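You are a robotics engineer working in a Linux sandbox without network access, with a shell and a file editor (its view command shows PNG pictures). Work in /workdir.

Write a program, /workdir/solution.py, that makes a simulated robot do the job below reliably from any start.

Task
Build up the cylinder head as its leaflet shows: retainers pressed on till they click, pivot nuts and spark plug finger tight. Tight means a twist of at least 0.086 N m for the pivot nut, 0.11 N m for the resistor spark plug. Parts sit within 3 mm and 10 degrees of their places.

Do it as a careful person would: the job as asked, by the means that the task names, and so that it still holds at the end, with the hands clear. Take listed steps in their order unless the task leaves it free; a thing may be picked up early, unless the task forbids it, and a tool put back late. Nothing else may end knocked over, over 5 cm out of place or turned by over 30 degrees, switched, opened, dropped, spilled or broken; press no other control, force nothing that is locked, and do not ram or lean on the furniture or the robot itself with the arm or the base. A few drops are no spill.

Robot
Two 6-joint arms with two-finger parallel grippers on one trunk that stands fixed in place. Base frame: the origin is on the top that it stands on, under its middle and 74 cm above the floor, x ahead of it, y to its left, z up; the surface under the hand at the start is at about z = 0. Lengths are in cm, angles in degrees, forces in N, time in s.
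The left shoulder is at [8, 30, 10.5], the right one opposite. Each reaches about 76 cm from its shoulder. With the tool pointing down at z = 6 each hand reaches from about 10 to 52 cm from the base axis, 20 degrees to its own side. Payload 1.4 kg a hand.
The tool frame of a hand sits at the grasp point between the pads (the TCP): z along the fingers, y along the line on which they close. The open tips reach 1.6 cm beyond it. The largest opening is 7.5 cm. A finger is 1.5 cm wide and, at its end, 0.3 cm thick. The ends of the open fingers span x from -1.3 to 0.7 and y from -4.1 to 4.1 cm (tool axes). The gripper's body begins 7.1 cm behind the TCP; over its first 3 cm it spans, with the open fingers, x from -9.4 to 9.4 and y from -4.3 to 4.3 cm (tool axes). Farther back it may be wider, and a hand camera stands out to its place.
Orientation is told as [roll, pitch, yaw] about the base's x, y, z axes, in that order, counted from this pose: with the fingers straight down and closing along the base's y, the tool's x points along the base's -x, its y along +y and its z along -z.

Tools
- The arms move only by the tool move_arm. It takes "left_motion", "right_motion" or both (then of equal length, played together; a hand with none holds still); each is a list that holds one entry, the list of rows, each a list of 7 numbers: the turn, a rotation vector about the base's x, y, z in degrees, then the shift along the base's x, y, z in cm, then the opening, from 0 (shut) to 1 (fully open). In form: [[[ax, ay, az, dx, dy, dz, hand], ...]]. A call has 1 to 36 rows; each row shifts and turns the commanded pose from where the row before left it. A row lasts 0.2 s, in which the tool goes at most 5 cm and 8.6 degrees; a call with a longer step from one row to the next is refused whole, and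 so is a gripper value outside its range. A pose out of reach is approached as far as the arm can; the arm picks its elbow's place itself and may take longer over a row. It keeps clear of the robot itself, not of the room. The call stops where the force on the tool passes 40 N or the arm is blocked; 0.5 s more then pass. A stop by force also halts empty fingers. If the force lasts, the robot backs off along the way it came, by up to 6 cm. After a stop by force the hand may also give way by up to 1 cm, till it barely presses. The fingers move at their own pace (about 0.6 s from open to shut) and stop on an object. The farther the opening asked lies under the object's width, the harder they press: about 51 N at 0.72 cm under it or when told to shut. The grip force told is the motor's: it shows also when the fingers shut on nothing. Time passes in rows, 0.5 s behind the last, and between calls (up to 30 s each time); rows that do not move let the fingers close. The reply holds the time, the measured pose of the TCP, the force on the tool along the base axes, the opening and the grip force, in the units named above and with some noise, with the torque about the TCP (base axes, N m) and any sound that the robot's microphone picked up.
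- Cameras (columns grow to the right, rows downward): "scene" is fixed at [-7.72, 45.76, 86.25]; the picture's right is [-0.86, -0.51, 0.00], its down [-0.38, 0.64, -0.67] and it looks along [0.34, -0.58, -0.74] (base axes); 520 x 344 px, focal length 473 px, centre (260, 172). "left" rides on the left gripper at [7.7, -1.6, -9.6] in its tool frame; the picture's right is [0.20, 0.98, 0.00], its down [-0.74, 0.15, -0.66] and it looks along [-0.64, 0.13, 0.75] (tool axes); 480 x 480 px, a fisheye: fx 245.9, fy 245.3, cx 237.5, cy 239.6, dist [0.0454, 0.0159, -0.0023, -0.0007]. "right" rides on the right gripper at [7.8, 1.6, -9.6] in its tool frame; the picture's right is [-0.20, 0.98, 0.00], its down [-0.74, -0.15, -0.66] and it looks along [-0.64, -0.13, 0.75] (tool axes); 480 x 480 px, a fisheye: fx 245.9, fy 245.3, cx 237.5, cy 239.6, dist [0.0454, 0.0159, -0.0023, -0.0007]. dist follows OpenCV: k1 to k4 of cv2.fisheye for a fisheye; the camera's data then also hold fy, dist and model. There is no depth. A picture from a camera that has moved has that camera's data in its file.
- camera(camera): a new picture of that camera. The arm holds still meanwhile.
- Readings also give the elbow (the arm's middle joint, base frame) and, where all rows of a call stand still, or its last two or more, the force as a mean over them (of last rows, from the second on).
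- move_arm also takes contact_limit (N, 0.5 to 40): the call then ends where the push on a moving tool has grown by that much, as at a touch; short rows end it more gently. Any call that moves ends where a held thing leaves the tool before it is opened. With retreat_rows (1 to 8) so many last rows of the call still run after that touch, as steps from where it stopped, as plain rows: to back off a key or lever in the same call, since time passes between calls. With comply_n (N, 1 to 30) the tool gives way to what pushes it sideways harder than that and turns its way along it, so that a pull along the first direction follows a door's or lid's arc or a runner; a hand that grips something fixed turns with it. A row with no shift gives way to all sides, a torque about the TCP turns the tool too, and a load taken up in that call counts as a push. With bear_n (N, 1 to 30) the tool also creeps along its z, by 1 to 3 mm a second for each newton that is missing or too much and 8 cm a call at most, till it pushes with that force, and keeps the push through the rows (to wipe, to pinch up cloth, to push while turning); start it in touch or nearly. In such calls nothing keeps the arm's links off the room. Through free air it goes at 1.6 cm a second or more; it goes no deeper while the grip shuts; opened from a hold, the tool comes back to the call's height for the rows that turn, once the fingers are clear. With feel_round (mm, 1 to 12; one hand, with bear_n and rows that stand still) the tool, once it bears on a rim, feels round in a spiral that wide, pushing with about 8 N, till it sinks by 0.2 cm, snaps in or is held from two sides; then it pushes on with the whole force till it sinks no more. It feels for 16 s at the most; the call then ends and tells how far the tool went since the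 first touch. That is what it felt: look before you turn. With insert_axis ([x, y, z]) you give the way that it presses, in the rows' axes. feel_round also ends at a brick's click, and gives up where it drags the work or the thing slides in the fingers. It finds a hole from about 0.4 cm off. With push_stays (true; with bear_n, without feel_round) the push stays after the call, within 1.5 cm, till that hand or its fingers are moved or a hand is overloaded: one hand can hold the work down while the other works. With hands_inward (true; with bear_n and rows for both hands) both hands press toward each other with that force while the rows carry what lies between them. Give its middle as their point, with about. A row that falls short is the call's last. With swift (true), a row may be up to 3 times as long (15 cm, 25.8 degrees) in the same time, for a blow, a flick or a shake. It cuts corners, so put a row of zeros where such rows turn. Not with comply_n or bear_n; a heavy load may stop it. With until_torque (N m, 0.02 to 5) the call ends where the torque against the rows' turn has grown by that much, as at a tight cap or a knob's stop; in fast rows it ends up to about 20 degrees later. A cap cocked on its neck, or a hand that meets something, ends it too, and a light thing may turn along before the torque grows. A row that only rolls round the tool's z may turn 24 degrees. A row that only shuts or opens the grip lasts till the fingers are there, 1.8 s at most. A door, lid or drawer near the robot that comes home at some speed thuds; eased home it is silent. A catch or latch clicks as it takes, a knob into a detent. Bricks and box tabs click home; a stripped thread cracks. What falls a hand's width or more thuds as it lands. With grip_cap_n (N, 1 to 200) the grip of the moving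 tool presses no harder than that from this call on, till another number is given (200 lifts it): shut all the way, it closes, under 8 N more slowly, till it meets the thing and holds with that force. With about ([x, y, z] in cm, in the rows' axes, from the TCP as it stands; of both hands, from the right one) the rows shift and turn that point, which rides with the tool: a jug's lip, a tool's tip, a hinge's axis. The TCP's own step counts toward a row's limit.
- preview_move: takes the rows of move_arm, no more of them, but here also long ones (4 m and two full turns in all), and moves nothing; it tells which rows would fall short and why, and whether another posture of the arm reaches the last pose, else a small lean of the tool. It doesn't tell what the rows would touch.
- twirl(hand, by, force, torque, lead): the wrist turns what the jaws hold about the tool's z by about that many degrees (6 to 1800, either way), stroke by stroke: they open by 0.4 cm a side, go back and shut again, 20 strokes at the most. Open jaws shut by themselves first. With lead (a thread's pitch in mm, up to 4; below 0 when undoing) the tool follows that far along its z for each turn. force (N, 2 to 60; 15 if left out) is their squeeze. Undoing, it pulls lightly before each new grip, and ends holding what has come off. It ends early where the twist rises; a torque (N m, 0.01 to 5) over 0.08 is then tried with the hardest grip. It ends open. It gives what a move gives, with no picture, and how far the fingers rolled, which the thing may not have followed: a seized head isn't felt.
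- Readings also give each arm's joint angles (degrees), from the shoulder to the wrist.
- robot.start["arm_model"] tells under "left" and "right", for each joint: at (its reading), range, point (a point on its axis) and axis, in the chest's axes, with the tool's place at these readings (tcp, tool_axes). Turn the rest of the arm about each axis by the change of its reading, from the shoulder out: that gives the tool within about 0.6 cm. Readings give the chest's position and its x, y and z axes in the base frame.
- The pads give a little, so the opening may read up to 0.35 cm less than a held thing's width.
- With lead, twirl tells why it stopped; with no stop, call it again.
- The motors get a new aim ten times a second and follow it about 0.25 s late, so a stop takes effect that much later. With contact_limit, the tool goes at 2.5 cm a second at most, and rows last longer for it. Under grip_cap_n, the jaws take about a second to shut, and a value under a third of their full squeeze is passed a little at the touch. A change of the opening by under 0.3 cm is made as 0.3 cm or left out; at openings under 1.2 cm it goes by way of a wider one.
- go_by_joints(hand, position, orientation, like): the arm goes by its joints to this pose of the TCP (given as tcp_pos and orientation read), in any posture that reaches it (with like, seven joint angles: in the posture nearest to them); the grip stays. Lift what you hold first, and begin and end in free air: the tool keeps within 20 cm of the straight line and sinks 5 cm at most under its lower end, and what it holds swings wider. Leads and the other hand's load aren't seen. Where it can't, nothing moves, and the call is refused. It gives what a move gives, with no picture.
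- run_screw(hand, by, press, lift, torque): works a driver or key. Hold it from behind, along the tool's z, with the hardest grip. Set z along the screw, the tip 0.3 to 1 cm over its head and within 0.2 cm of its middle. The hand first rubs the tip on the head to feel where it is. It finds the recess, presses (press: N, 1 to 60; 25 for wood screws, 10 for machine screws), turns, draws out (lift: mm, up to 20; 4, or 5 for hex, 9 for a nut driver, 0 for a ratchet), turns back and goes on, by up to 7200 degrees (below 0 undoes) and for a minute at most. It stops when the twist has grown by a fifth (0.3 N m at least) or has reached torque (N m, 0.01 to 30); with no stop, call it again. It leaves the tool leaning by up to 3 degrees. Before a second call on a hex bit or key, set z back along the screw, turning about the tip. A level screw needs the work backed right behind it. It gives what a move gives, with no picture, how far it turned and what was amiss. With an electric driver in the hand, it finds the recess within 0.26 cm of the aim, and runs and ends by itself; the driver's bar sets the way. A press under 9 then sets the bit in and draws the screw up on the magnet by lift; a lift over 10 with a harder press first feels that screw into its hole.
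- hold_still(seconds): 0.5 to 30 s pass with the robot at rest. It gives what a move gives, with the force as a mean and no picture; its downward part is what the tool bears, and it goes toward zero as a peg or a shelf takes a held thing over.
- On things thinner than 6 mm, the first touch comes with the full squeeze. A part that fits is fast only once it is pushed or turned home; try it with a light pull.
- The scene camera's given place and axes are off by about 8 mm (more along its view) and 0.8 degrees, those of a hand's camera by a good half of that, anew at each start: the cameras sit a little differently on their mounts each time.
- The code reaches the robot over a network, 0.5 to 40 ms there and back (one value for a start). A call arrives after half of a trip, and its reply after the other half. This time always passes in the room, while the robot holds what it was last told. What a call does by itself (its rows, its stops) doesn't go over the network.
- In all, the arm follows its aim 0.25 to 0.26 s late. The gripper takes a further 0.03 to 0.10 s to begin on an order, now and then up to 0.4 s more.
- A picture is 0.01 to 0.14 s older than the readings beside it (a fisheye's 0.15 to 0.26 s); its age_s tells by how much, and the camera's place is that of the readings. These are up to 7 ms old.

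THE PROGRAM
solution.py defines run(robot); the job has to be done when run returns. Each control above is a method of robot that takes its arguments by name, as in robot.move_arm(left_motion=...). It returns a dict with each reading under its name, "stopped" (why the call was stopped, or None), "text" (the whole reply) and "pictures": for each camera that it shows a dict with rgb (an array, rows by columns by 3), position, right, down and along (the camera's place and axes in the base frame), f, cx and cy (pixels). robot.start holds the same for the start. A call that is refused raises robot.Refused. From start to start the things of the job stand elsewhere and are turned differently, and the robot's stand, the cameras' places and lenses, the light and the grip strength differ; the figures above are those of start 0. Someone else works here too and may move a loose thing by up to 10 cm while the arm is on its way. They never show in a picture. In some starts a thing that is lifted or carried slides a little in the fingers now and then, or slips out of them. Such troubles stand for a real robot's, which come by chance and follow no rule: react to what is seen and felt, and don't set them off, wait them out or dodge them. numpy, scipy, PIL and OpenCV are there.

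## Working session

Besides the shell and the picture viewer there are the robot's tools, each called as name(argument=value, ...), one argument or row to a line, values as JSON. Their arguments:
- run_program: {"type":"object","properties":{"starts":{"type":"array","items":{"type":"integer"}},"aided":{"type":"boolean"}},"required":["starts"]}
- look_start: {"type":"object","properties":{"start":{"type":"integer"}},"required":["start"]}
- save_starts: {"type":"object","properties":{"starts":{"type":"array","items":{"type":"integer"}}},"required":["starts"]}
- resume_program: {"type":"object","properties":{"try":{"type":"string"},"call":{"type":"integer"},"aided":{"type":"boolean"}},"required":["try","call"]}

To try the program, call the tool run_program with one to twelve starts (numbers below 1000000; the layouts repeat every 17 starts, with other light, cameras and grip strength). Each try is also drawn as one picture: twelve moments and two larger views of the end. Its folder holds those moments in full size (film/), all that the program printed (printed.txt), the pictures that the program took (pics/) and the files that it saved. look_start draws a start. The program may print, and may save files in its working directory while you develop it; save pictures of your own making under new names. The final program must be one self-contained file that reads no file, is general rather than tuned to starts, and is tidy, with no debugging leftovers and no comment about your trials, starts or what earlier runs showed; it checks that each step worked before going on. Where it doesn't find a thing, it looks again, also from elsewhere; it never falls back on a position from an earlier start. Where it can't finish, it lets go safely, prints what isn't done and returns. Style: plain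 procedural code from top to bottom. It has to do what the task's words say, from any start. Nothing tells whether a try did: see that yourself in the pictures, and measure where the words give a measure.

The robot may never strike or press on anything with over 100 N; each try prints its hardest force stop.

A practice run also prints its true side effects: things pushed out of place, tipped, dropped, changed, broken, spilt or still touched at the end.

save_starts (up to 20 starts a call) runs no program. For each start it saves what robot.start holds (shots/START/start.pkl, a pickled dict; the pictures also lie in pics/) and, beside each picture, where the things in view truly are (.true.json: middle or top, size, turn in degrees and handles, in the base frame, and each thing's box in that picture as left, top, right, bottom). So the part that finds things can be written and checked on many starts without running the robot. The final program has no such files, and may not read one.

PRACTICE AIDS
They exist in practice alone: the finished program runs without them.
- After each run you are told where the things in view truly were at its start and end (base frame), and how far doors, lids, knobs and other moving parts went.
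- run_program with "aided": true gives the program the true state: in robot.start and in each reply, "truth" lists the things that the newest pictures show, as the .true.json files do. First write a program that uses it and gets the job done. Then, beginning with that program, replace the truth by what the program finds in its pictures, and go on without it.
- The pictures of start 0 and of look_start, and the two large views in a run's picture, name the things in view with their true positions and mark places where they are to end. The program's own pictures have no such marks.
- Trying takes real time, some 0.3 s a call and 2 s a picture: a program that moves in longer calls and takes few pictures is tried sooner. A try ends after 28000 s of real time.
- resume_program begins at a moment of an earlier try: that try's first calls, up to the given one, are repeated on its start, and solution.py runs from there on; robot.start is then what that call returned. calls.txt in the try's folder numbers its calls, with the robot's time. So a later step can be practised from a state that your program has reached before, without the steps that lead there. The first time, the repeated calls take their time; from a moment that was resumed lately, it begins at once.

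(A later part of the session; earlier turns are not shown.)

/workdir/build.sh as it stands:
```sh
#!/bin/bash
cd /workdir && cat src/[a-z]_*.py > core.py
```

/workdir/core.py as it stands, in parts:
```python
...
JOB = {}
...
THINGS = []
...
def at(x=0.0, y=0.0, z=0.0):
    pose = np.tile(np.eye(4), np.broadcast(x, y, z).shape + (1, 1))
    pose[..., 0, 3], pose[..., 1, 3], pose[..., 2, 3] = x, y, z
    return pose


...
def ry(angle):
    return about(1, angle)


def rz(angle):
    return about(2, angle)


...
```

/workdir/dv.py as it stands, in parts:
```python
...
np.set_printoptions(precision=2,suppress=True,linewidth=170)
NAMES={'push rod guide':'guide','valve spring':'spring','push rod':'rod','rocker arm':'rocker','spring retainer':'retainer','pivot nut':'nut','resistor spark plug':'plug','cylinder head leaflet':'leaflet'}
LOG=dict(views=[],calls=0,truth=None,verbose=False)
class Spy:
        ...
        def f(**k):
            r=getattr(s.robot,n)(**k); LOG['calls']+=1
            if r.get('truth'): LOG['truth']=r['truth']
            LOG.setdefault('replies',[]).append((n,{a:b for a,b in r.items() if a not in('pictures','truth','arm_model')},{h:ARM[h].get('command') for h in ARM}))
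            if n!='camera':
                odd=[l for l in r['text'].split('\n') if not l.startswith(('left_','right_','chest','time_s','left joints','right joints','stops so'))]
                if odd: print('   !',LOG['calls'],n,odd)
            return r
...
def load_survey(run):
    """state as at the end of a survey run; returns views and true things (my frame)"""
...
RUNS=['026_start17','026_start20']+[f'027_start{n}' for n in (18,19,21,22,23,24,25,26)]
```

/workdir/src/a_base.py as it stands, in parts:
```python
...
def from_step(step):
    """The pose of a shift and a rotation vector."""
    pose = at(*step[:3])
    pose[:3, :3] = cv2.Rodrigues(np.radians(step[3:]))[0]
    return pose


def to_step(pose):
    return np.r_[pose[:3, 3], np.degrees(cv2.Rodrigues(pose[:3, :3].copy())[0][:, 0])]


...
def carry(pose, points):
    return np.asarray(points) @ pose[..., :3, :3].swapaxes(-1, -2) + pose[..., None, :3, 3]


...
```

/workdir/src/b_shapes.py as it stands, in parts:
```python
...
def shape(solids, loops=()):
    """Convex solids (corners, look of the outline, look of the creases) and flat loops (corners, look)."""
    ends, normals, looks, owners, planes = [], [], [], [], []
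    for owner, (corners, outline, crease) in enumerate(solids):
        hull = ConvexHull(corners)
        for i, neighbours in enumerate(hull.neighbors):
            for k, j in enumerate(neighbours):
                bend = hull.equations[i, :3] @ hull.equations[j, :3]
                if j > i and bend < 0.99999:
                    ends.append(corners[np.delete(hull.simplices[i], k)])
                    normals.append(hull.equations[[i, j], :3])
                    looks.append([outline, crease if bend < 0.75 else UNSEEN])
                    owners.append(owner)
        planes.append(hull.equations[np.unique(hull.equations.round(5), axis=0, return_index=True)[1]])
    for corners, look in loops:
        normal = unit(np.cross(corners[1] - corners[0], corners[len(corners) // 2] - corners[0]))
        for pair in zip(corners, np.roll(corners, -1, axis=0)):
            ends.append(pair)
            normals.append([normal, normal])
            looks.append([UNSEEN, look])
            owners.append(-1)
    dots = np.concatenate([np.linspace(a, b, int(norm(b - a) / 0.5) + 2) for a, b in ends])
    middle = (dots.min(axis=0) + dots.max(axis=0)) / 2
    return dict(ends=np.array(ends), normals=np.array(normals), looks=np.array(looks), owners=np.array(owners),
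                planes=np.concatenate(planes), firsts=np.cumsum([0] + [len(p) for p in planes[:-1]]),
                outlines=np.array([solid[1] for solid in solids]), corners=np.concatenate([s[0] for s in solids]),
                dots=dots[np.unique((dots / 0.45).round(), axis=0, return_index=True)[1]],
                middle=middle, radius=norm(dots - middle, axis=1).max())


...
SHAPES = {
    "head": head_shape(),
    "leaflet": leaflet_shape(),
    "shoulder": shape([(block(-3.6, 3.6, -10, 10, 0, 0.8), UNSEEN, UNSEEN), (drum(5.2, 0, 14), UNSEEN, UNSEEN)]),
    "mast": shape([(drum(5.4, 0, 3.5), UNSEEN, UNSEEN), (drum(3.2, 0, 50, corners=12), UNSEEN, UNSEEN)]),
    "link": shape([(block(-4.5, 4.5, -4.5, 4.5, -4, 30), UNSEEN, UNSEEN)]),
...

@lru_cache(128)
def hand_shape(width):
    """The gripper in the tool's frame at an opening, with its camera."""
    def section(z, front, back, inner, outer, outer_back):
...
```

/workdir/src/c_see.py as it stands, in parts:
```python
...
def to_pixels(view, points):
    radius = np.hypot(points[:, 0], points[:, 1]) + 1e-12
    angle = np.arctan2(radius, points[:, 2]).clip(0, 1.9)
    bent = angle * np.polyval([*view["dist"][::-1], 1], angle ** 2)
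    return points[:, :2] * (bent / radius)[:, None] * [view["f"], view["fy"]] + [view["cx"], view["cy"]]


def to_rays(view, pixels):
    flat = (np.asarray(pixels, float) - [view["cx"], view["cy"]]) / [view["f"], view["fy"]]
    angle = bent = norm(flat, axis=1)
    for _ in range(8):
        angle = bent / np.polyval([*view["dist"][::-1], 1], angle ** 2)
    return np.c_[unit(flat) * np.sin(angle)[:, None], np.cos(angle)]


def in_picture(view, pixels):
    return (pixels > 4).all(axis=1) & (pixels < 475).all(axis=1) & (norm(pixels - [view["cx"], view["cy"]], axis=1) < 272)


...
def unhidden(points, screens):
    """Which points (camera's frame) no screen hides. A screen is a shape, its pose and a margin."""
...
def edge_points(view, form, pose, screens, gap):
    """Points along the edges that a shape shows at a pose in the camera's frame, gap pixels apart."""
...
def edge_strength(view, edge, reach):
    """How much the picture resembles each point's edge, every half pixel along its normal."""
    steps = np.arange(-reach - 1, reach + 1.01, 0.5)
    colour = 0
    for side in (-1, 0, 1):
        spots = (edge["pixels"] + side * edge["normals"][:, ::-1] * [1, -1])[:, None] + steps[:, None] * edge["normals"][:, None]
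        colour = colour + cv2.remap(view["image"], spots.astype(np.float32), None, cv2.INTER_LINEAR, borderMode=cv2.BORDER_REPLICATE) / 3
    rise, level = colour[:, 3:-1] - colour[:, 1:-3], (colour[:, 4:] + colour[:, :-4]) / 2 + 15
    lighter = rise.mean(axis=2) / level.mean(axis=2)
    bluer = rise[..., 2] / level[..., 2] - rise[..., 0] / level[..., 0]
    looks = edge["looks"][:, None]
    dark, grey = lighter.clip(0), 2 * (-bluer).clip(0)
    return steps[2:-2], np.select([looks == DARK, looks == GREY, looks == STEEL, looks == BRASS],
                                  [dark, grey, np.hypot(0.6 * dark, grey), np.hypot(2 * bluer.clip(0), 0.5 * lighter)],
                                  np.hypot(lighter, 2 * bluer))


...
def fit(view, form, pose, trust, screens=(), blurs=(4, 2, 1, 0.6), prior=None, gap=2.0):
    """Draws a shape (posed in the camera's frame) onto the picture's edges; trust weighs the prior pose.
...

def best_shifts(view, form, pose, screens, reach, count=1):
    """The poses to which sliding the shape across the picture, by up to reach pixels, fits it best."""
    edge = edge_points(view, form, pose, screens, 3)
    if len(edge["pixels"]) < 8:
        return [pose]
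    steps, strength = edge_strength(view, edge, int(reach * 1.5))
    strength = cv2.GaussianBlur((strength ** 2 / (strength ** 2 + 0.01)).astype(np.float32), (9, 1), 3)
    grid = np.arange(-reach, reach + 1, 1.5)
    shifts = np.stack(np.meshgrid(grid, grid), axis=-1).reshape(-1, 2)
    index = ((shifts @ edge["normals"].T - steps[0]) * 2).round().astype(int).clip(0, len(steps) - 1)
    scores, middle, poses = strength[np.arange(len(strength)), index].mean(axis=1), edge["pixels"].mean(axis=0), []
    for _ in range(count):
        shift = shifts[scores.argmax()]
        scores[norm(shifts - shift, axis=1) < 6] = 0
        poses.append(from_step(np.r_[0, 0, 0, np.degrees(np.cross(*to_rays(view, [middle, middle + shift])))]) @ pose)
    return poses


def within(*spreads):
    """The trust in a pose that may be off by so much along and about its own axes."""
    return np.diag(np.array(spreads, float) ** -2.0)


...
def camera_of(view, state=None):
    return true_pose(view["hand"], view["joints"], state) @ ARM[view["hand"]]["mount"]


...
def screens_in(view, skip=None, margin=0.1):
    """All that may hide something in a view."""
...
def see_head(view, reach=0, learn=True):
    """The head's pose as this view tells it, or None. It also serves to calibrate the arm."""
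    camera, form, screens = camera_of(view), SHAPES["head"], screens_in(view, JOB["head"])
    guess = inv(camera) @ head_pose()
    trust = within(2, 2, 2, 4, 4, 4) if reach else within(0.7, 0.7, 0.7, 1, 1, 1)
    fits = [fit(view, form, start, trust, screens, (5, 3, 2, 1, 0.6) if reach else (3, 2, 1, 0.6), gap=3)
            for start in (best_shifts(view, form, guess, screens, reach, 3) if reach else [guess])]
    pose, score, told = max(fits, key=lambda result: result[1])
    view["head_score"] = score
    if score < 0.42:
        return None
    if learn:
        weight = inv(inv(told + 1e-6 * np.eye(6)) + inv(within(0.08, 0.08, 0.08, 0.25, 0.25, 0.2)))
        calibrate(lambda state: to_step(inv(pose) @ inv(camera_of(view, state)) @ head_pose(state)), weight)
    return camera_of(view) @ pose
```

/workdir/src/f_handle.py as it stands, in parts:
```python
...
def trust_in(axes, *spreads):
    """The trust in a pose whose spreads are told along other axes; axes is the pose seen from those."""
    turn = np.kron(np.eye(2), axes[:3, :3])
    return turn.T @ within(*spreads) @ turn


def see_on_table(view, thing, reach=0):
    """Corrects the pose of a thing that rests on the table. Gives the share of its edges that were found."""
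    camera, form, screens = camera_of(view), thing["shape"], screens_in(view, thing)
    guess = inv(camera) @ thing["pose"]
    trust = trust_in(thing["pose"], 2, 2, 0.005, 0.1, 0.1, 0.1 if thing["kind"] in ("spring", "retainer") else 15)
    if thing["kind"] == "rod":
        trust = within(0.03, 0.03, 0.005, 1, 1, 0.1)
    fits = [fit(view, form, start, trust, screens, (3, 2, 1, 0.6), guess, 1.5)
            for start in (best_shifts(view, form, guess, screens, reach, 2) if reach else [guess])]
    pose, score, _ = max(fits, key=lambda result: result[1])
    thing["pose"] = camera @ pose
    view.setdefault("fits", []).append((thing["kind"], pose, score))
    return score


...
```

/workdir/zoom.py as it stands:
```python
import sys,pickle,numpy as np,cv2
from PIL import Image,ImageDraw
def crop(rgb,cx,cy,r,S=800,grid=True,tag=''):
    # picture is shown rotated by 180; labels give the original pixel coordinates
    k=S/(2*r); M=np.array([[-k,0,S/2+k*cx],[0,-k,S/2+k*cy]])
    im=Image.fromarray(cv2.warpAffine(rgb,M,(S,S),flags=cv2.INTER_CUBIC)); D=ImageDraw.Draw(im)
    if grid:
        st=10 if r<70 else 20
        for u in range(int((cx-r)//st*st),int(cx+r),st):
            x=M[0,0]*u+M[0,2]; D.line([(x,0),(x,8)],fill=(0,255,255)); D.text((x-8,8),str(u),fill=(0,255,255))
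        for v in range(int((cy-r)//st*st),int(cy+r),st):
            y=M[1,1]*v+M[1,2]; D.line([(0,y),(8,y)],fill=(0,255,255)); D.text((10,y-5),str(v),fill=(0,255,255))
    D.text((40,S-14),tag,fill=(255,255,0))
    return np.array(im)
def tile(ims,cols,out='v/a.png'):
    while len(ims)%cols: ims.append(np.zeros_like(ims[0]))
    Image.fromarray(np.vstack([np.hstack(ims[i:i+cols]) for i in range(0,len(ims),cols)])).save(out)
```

View /workdir/v/a.png

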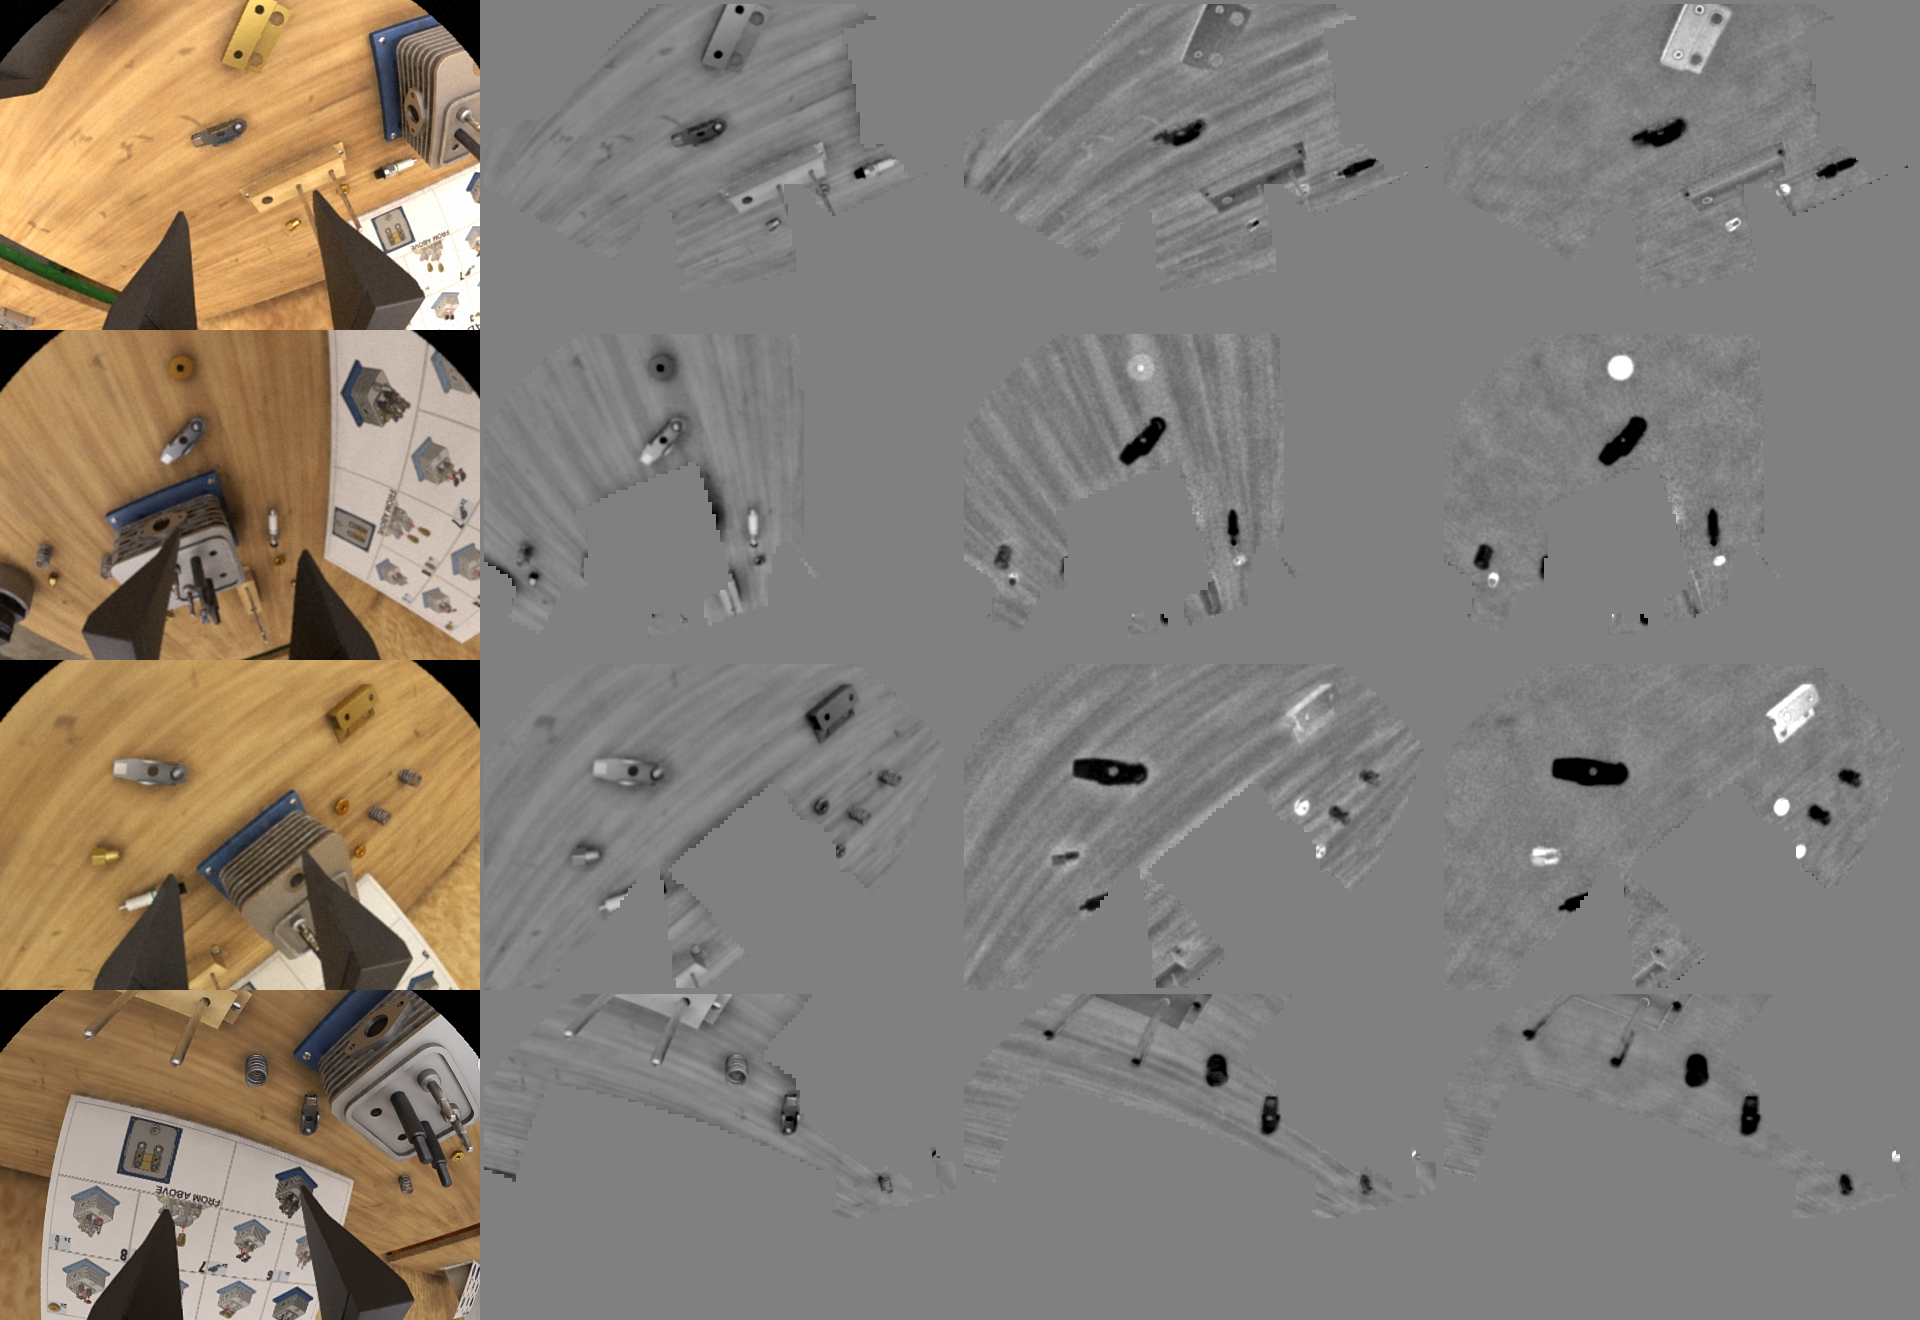

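```bash
cd /workdir && python3 - <<'EOF'
def sub(f,a,b,n=1):
    s=open(f).read(); assert a in s,(f,a); open(f,'w').write(s.replace(a,b,n))
s=open('src/c_see.py').read()
a=s.index('def best_shifts'); b=s.index('def within')
s=s[:a]+'''def best_shifts(view, form, pose, screens, reach, count):
    """The scores and poses to which sliding the shape across the picture, by up to reach pixels, fits it best."""
    edge = edge_points(view, form, pose, screens, 3)
    if len(edge["pixels"]) < 8:
        return []
    steps, strength = edge_strength(view, edge, int(reach * 1.5) + 2)
    strength = cv2.GaussianBlur((strength ** 2 / (strength ** 2 + 0.01)).astype(np.float32), (9, 1), 3)
    grid = np.arange(-reach, reach + 0.1, 1.5)
    shifts = np.stack(np.meshgrid(grid, grid), axis=-1).reshape(-1, 2)
    index = ((shifts @ edge["normals"].T - steps[0]) * 2).round().astype(int).clip(0, len(steps) - 1)
    scores, middle, found = strength[np.arange(len(strength)), index].mean(axis=1), edge["pixels"].mean(axis=0), []
    for _ in range(count):
        shift = shifts[scores.argmax()]
        turn = np.degrees(np.cross(*to_rays(view, [middle, middle + shift])))
        found.append((scores.max(), from_step(np.r_[0, 0, 0, turn]) @ pose))
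        scores[norm(shifts - shift, axis=1) < 6] = 0
    return found


def search(view, form, guesses, trust, screens, reach, blurs=(3, 2, 1, 0.6), count=3, gap=2.0):
    """The best fit of a shape within reach pixels of any of the guesses, as fit gives it."""
    starts = [(score, start, guess) for guess in guesses
              for score, start in (best_shifts(view, form, guess, screens, reach, count) if reach else [(0, guess)])]
    fits = [fit(view, form, start, trust, screens, blurs, guess, gap)
            for _, start, guess in sorted(starts, key=lambda start: -start[0])[:count]]
    return max(fits, key=lambda result: result[1], default=(guesses[0], 0.0, np.zeros((6, 6))))


'''+s[b:]
a=s.index('    fits = [fit(view, form, start, trust, screens, (5, 3'); b=s.index('    view["head_score"]')
s=s[:a]+'''    pose, score, told = search(view, form, [guess], trust, screens, reach, (5, 3, 2, 1, 0.6) if reach else (3, 2, 1, 0.6), gap=3)
'''+s[b:]
open('src/c_see.py','w').write(s)
sub('src/f_handle.py','''    fits = [fit(view, form, start, trust, screens, (3, 2, 1, 0.6), guess, 1.5)
            for start in (best_shifts(view, form, guess, screens, reach, 2) if reach else [guess])]
    pose, score, _ = max(fits, key=lambda result: result[1])
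''','''    pose, score, _ = search(view, form, [guess], trust, screens, reach, gap=1.5)
''')
open('src/e_find.py','w').write('''

# ---------------------------------------------------------------- finding things

def onto_level(view, pixels, height):
    """Where the lines of sight through pixels meet a level."""
    camera = camera_of(view)
    rays = to_rays(view, pixels) @ camera[:3, :3].T
    return camera[:3, 3] + rays * ((height - camera[2, 3]) / np.minimum(rays[:, 2:], -1e-3))


def colours_on_table(view, skip=None):
    """Where a picture should show bare table, and how much lighter, redder and yellower than the wood each pixel is."""
    grid = np.stack(np.meshgrid(np.arange(1.5, 480, 4), np.arange(1.5, 480, 4)), axis=-1).reshape(-1, 2)
    places = onto_level(view, grid, 0.5)
    seen = carry(inv(camera_of(view)), places)
    bare = in_picture(view, grid) & (norm(seen, axis=1) < 60) & (places[:, 0] > -4) & (places[:, 0] < 66) & (abs(places[:, 1]) < 57)
    bare[bare] = unhidden(seen[bare], screens_in(view, skip, 0.5))
    bare = bare.reshape(120, 120)
    red, green, blue = cv2.split(np.log(cv2.GaussianBlur(view["image"], (0, 0), 0.8) + 8))
    colours = np.dstack([(red + green + blue) / 3, red - green, green - blue])
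    coarse = cv2.resize(colours, (120, 120), interpolation=cv2.INTER_AREA)
    wood = np.median(coarse[bare | ~bare.any()], axis=0)
    for _ in range(3):
        weights = (bare * np.exp(-0.5 * (((coarse - wood) / [0.5, 0.1, 0.08]) ** 2).sum(axis=2)) + 1e-6)[..., None]
        wood = cv2.GaussianBlur(coarse * weights, (0, 0), 8) / cv2.GaussianBlur(weights, (0, 0), 8)[..., None]
    return bare.repeat(4, axis=0).repeat(4, axis=1), colours - cv2.resize(wood, (480, 480))


def patches(mask, least):
    """The pixels of each connected patch in a mask, the largest first."""
    count, labels, stats, _ = cv2.connectedComponentsWithStats(mask.astype(np.uint8))
    return [np.argwhere(labels == k)[:, ::-1] for k in 1 + np.argsort(-stats[1:, 4]) if stats[k, 4] >= least]


def silhouette(view, form, pose):
    mask, pixels = np.zeros((480, 480), np.uint8), to_pixels(view, carry(pose, form["corners"]))
    for corners in np.split(pixels, form["splits"]):
        cv2.fillConvexPoly(mask, cv2.convexHull((corners * 16).round().astype(np.int32)), 1, cv2.LINE_8, 4)
    return mask > 0


def metal_in(colours):
    """The pixels of brass and those of steel."""
    light, yellow = colours[..., 0], colours[..., 2]
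    masks = yellow > 0.13, (yellow < -0.11) | ((light < -0.9) & (yellow < 0.05))
    return [cv2.morphologyEx(mask.astype(np.uint8), cv2.MORPH_CLOSE, np.ones((5, 5))) > 0 for mask in masks]


def recognise(view, patch, metal, bare, kinds):
    """The part that explains a patch of metal best: its merit, kind and pose."""
    camera, screens, found = camera_of(view), screens_in(view), []
    for kind in kinds:
        form = SHAPES[kind]
        for rest in RESTS[kind]:
            middle = carry(rest, [form["middle"]])[0]
            place = onto_level(view, [patch.mean(axis=0)], middle[2])[0]
            yaws = [0] if kind in ("spring", "retainer") and abs(rest[2, 2]) > 0.9 else np.arange(0, 360, 15)
            guesses = inv(camera) @ at(*place[:2]) @ rz(np.array(yaws)) @ at(*-middle[:2]) @ rest
            if not 0.3 < len(patch) / (silhouette(view, form, guesses[0]).sum() + 1) < 3:
                continue
            trust = trust_in(rest, 2, 2, 0.005, 0.1, 0.1, 15 if len(yaws) > 1 else 0.1)
            pose, score, _ = search(view, form, guesses, trust, screens, 6, count=4, gap=1.5)
            drawn = silhouette(view, form, pose)
            around = cv2.dilate(drawn.astype(np.uint8), np.ones((11, 11))) > 0
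            around[patch[:, 1], patch[:, 0]] = True
            overlap = (drawn & metal & bare).sum() / (((drawn | metal & around) & bare).sum() + 1)
            found.append((score, overlap, (drawn & bare).sum() / (drawn.sum() + 1), kind, camera @ pose))
    return found
''')
sub('src/b_shapes.py','middle=middle,','splits=np.cumsum([len(solid[0]) for solid in solids[:-1]], dtype=int),\n                middle=middle,')
sub('src/b_shapes.py','''

@lru_cache(128)''','''RESTS = {
    "guide": [at()],
    "rocker": [at()],
    "spring": [at()],
    "retainer": [at()],
    "nut": [at(z=0.75) @ ry(90)],
    "plug": [at(z=0.97) @ ry(90)],
}


@lru_cache(128)''')
EOF
./build.sh
cat > t11.py <<'EOF'
from dv import *
R=[]
for run in RUNS[int(sys.argv[1])::2]:
    V,true=load_survey(run); THINGS.extend(t for t in true if t['kind'] in('stand','rod')); parts=[t for t in true if t['kind'] not in('stand','rod')]
    C=np.array([carry(t['pose'],[t['shape']['middle']])[0] for t in parts])
    for i,v in enumerate(V):
        if v['tag'] in('','lookout') or (v['tag']=='cal' and i%3): continue
        JOB['reply']=v['reply']; bare,col=colours_on_table(v); cam=camera_of(v)
        for metal,kinds in zip(metal_in(col),(('guide','nut','retainer'),('rocker','spring','plug'))):
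            for p in patches(metal&bare,25):
                P=onto_level(v,[p.mean(0)],.8)[0]; d=norm(P-cam[:3,3]); steep=(cam[2,3]-.8)/d
                if d>36 or steep<.55: continue
                j=norm(C-P,axis=1).argmin(); t=parts[j] if norm(C[j]-P)<2.5 else None; t0=time.time()
                F=recognise(v,p,metal,bare,kinds)
                R.append(dict(run=run,i=i,px=p.mean(0),d=d,steep=steep,area=len(p)*(d/246)**2,col=col[p[:,1],p[:,0]].mean(0),kind=t and t['kind'],pose=t and t['pose'],F=F,t=time.time()-t0))
pickle.dump(R,open(f'v/R{sys.argv[1]}.pkl','wb'))
EOF
cat > t12.py <<'EOF'
from dv import *
R=pickle.load(open('v/R0.pkl','rb'))+pickle.load(open('v/R1.pkl','rb'))
print(len(R),np.mean([r['t'] for r in R]))
q=lambda a:np.percentile(a,[0,10,50,90,100]) if len(a) else None
for k in ['guide','nut','retainer','rocker','spring','plug',None]:
    S=[r for r in R if r['kind']==k]; print('==',k,len(S),'red',q([r['col'][1] for r in S]))
    for kk in RESTS:
        F=[(f,r) for r in S for f in r['F'] if f[3]==kk and f[2]>.85]
        if F: print('   as',kk,len(F),'score',q([f[0] for f,r in F]),'iou',q([f[1] for f,r in F]))
        if F and kk==k:
            E=np.array([to_step(inv(r['pose'])@f[4]) for f,r in F]); print('      pos',q(norm(E[:,:3],axis=1)),'ang',q(norm(E[:,3:],axis=1)) if k not in('spring','retainer') else '', (norm(E[:,3:],axis=1)>30).sum())
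EOF
export OMP_NUM_THREADS=1; time (python3 t11.py 0 & python3 t11.py 1; wait); python3 t12.py
```

```text
747 0.11606951219489775
== guide 78 red [-0.26 -0.21 -0.03  0.05  0.12]
   as guide 39 score [0.35 0.67 0.76 0.81 0.83] iou [0.3  0.52 0.82 0.92 0.94]
      pos [0.03 0.07 0.19 0.36 3.72] ang [  0.03   0.08   0.38   0.7  179.76] 1
   as rocker 5 score [0.29 0.35 0.45 0.46 0.46] iou [0.4  0.4  0.44 0.63 0.66]
   as spring 5 score [0.23 0.23 0.25 0.26 0.26] iou [0.23 0.25 0.36 0.39 0.4 ]
   as retainer 15 score [0.32 0.35 0.42 0.55 0.6 ] iou [0.09 0.14 0.21 0.31 0.39]
   as nut 19 score [0.36 0.39 0.46 0.59 0.65] iou [0.13 0.16 0.26 0.33 0.35]
   as plug 5 score [0.22 0.27 0.35 0.38 0.38] iou [0.26 0.3  0.35 0.44 0.46]
== nut 95 red [-0.26 -0.03  0.01  0.06  0.11]
   as retainer 68 score [0.32 0.41 0.49 0.58 0.63] iou [0.34 0.41 0.6  0.68 0.75]
   as nut 68 score [0.59 0.68 0.75 0.79 0.82] iou [0.43 0.52 0.74 0.86 0.9 ]
      pos [0.03 0.1  0.27 0.53 2.42] ang [  0.05   0.26   1.35   4.23 179.71] 1
== retainer 100 red [-0.21 -0.02  0.12  0.16  0.18]
   as spring 1 score [0.48 0.48 0.48 0.48 0.48] iou [0.52 0.52 0.52 0.52 0.52]
   as retainer 88 score [0.61 0.74 0.82 0.85 0.86] iou [0.58 0.86 0.93 0.96 0.98]
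      pos [0.05 0.1  0.22 0.41 1.15] ang  0
   as nut 85 score [0.34 0.43 0.54 0.59 0.65] iou [0.41 0.66 0.7  0.74 0.79]
== rocker 101 red [-0.2  -0.18 -0.16 -0.12 -0.06]
   as rocker 75 score [0.44 0.61 0.69 0.78 0.82] iou [0.75 0.81 0.87 0.91 0.93]
      pos [0.05 0.13 0.28 0.57 1.1 ] ang [  0.02   0.25   0.79   3.05 179.05] 4
   as spring 80 score [0.21 0.26 0.37 0.55 0.69] iou [0.26 0.33 0.42 0.64 0.79]
   as plug 72 score [0.23 0.3  0.37 0.48 0.58] iou [0.41 0.52 0.64 0.72 0.78]
== spring 97 red [-0.17 -0.15 -0.12 -0.09 -0.06]
   as rocker 75 score [0.28 0.32 0.47 0.61 0.72] iou [0.36 0.45 0.58 0.8  0.92]
   as spring 79 score [0.48 0.59 0.68 0.74 0.82] iou [0.77 0.82 0.89 0.94 0.97]
      pos [0.01 0.06 0.21 0.47 1.53] ang  0
   as plug 74 score [0.15 0.2  0.35 0.47 0.59] iou [0.21 0.33 0.42 0.67 0.78]
== plug 55 red [-0.19 -0.17 -0.14 -0.11  0.04]
   as rocker 40 score [0.35 0.42 0.48 0.53 0.59] iou [0.4  0.6  0.66 0.72 0.77]
   as spring 45 score [0.18 0.23 0.33 0.43 0.51] iou [0.2  0.24 0.33 0.49 0.66]
   as plug 39 score [0.43 0.54 0.68 0.75 0.79] iou [0.47 0.72 0.8  0.84 0.88]
      pos [0.02 0.09 0.34 7.34 8.21] ang [  0.02   0.17   0.75 178.17 178.58] 11
== None 221 red [-0.25 -0.14 -0.09  0.03  0.55]
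   as rocker 2 score [0.45 0.45 0.47 0.48 0.49] iou [0.6  0.61 0.63 0.65 0.66]
   as spring 3 score [0.3  0.31 0.34 0.49 0.53] iou [0.32 0.33 0.34 0.35 0.35]
   as retainer 2 score [0.52 0.52 0.53 0.53 0.53] iou [0.26 0.27 0.29 0.31 0.32]
   as nut 2 score [0.49 0.5  0.52 0.54 0.54] iou [0.24 0.25 0.28 0.31 0.32]
   as plug 2 score [0.67 0.67 0.68 0.69 0.69] iou [0.79 0.79 0.79 0.79 0.79]
real	0m48.343s
user	1m32.026s
sys	0m0.434s
```

```bash
cd /workdir && cat > t13.py <<'EOF'
from dv import *
from zoom import crop,tile
R=pickle.load(open('v/R0.pkl','rb'))+pickle.load(open('v/R1.pkl','rb')); out=[]; cur=None
for r in R:
    F=[f for f in r['F'] if f[2]>.85]
    if not F: continue
    f=max(F,key=lambda f:f[0]+f[1]); m=f[0]+f[1]
    bad=r['kind'] and m>1.2 and (f[3]!=r['kind'] or (norm(to_step(inv(r['pose'])@f[4])[3:])>30 and f[3] not in('spring','retainer')))
    weak=r['kind'] and m<1.3 and r['area']>2 and r['d']<30 and r['steep']>.7
    if not(bad or weak): continue
    if cur!=r['run']: V,true=load_survey(r['run']); cur=r['run']
    v=V[r['i']]; c=r['px']; rr=45; size=230
    im=crop(v['rgb'],*c,rr,size,False,f"{r['run'][-2:]} {r['kind'][:4]}>{f[3][:4]} {f[0]:.2f} {f[1]:.2f} {'B' if bad else 'w'}"); k=size/2/rr
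    for u in edge_points(v,SHAPES[f[3]],inv(camera_of(v))@f[4],[],4)['pixels']: cv2.circle(im,(int(size/2-k*(u[0]-c[0])),int(size/2-k*(u[1]-c[1]))),1,(0,255,0),-1)
    out.append(im)
print(len(out)); tile(out[:32],8)
EOF
rm -f v/a.png; python3 t13.py
```

```text
46
```

View /workdir/v/a.png

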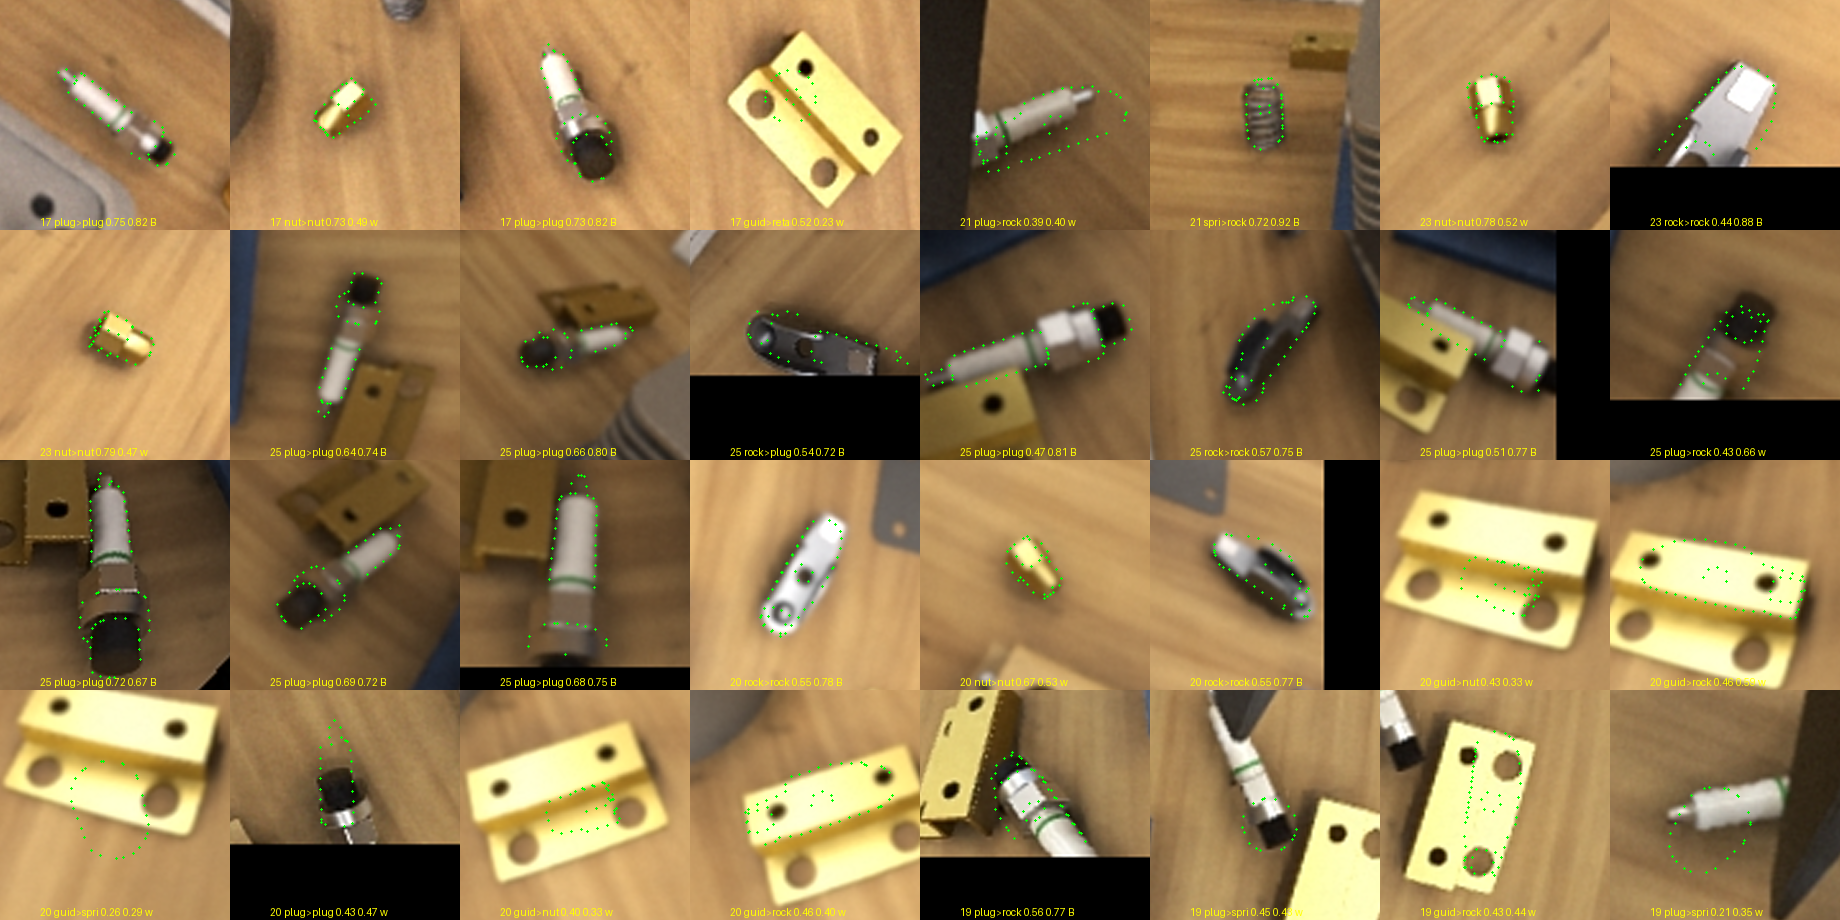

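```bash
cd /workdir && python3 - <<'EOF'
def sub(f,a,b,n=1):
    s=open(f).read(); assert a in s,(f,a); open(f,'w').write(s.replace(a,b,n))
sub('src/e_find.py','''    light, yellow = colours[..., 0], colours[..., 2]
    masks = yellow > 0.13, (yellow < -0.11) | ((light < -0.9) & (yellow < 0.05))
''','''    light, red, yellow = cv2.split(colours)
    glare = (light > 0.2) & (red < -0.1) & (yellow > red + 0.02)
    masks = (yellow > 0.13) | glare, ((yellow < -0.11) & ~glare) | ((light < -0.9) & (yellow < 0.05))
''')
sub('src/e_find.py','''            found.append((score, overlap, (drawn & bare).sum() / (drawn.sum() + 1), kind, camera @ pose))''','''            shown = (drawn & bare).sum() / (drawn.sum() + 1) * in_picture(view, to_pixels(view, carry(pose, form["dots"]))).mean()
            found.append((score, overlap, shown, kind, camera @ pose))''')
sub('src/c_see.py','''rise[..., 0] / level[..., 0]
''','''rise[..., 0] / level[..., 0] if not JOB.get("gb") else 1.4 * (rise[..., 2] / level[..., 2] - rise[..., 1] / level[..., 1])
''')
sub('t11.py',"R=[]","R=[]; JOB['gb']=len(sys.argv)>2")
sub('t11.py',"d>36 or steep<.55","d>34 or steep<.65")
sub('t12.py',"f[2]>.85","f[2]>.9")
EOF
cat >> t12.py <<'EOF'
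print('decisions')
for k in ['guide','nut','retainer','rocker','spring','plug',None]:
    good=[];bad=[]
    for r in R:
        if r['kind']!=k or not r['F']: continue
        f=max(r['F'],key=lambda f:f[0]+f[1])
        if f[2]<.9: continue
        ok=f[3]==k and (k in('spring','retainer','plug') or norm(to_step(inv(r['pose'])@f[4])[3:])<30)
        (good if ok else bad).append(round(f[0]+f[1],2))
    print(k,len(good),q(good),'bad',np.array(sorted(bad)[-6:]))
EOF
./build.sh; export OMP_NUM_THREADS=1; (python3 t11.py 0 & python3 t11.py 1; wait); python3 t12.py | grep -A1 -E "^decisions|pos|^[a-zN]" | grep -v -E '^--|as '; (python3 t11.py 0 gb & python3 t11.py 1 gb; wait); python3 t12.py | grep -A1 -E "^decisions|pos|^[a-zN]" | grep -v -E '^--|as '
```

```text
      pos [0.03 0.07 0.16 0.38 0.58] ang [0.04 0.08 0.39 0.69 0.92] 0
      pos [0.03 0.1  0.27 0.52 2.42] ang [  0.     0.16   1.31   3.4  179.8 ] 1
== retainer 89 red [-0.22 -0.05  0.12  0.16  0.18]
      pos [0.04 0.09 0.23 0.41 1.15] ang  0
      pos [0.1  0.16 0.3  0.54 0.7 ] ang [  0.02   0.26   0.76   2.54 179.05] 2
      pos [0.01 0.06 0.19 0.47 1.53] ang  0
      pos [0.05 0.08 0.32 7.35 7.56] ang [  0.02   0.15   0.56 178.15 178.58] 6
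== None 164 red [-0.38 -0.15 -0.09  0.04  0.55]
decisions
guide 34 [1.14 1.45 1.61 1.7  1.74] bad [0.73 0.85 1.1 ]
nut 61 [1.07 1.47 1.58 1.65 1.67] bad [1.29]
retainer 76 [1.22 1.6  1.75 1.79 1.81] bad [0.86]
rocker 55 [1.37 1.47 1.57 1.68 1.71] bad [1.33 1.34]
spring 59 [1.35 1.44 1.56 1.66 1.77] bad []
plug 26 [1.27 1.38 1.48 1.6  1.63] bad []
None 0 None bad [1.04 1.46 1.48]
      pos [0.05 0.08 0.17 0.39 0.58] ang [0.03 0.06 0.37 1.03 2.74] 0
      pos [0.04 0.11 0.25 0.46 0.94] ang [0.01 0.36 1.2  3.33 7.71] 0
== retainer 89 red [-0.22 -0.05  0.12  0.16  0.18]
      pos [0.03 0.07 0.22 0.41 1.14] ang  0
      pos [0.08 0.17 0.3  0.54 0.73] ang [  0.06   0.19   1.08   2.53 179.67] 1
      pos [0.02 0.06 0.18 0.46 1.53] ang  0
      pos [0.06 0.08 0.32 7.33 7.54] ang [  0.02   0.12   0.6  178.17 178.41] 6
== None 164 red [-0.38 -0.15 -0.09  0.04  0.55]
decisions
guide 34 [1.14 1.43 1.62 1.7  1.74] bad [0.75 0.88 1.07]
nut 62 [1.15 1.47 1.58 1.64 1.68] bad []
retainer 76 [1.22 1.64 1.74 1.79 1.81] bad [0.86]
rocker 56 [1.36 1.45 1.56 1.67 1.72] bad [1.33]
spring 59 [1.37 1.48 1.59 1.68 1.78] bad []
plug 26 [1.28 1.38 1.48 1.58 1.62] bad []
None 0 None bad [1.08 1.46 1.48]
```

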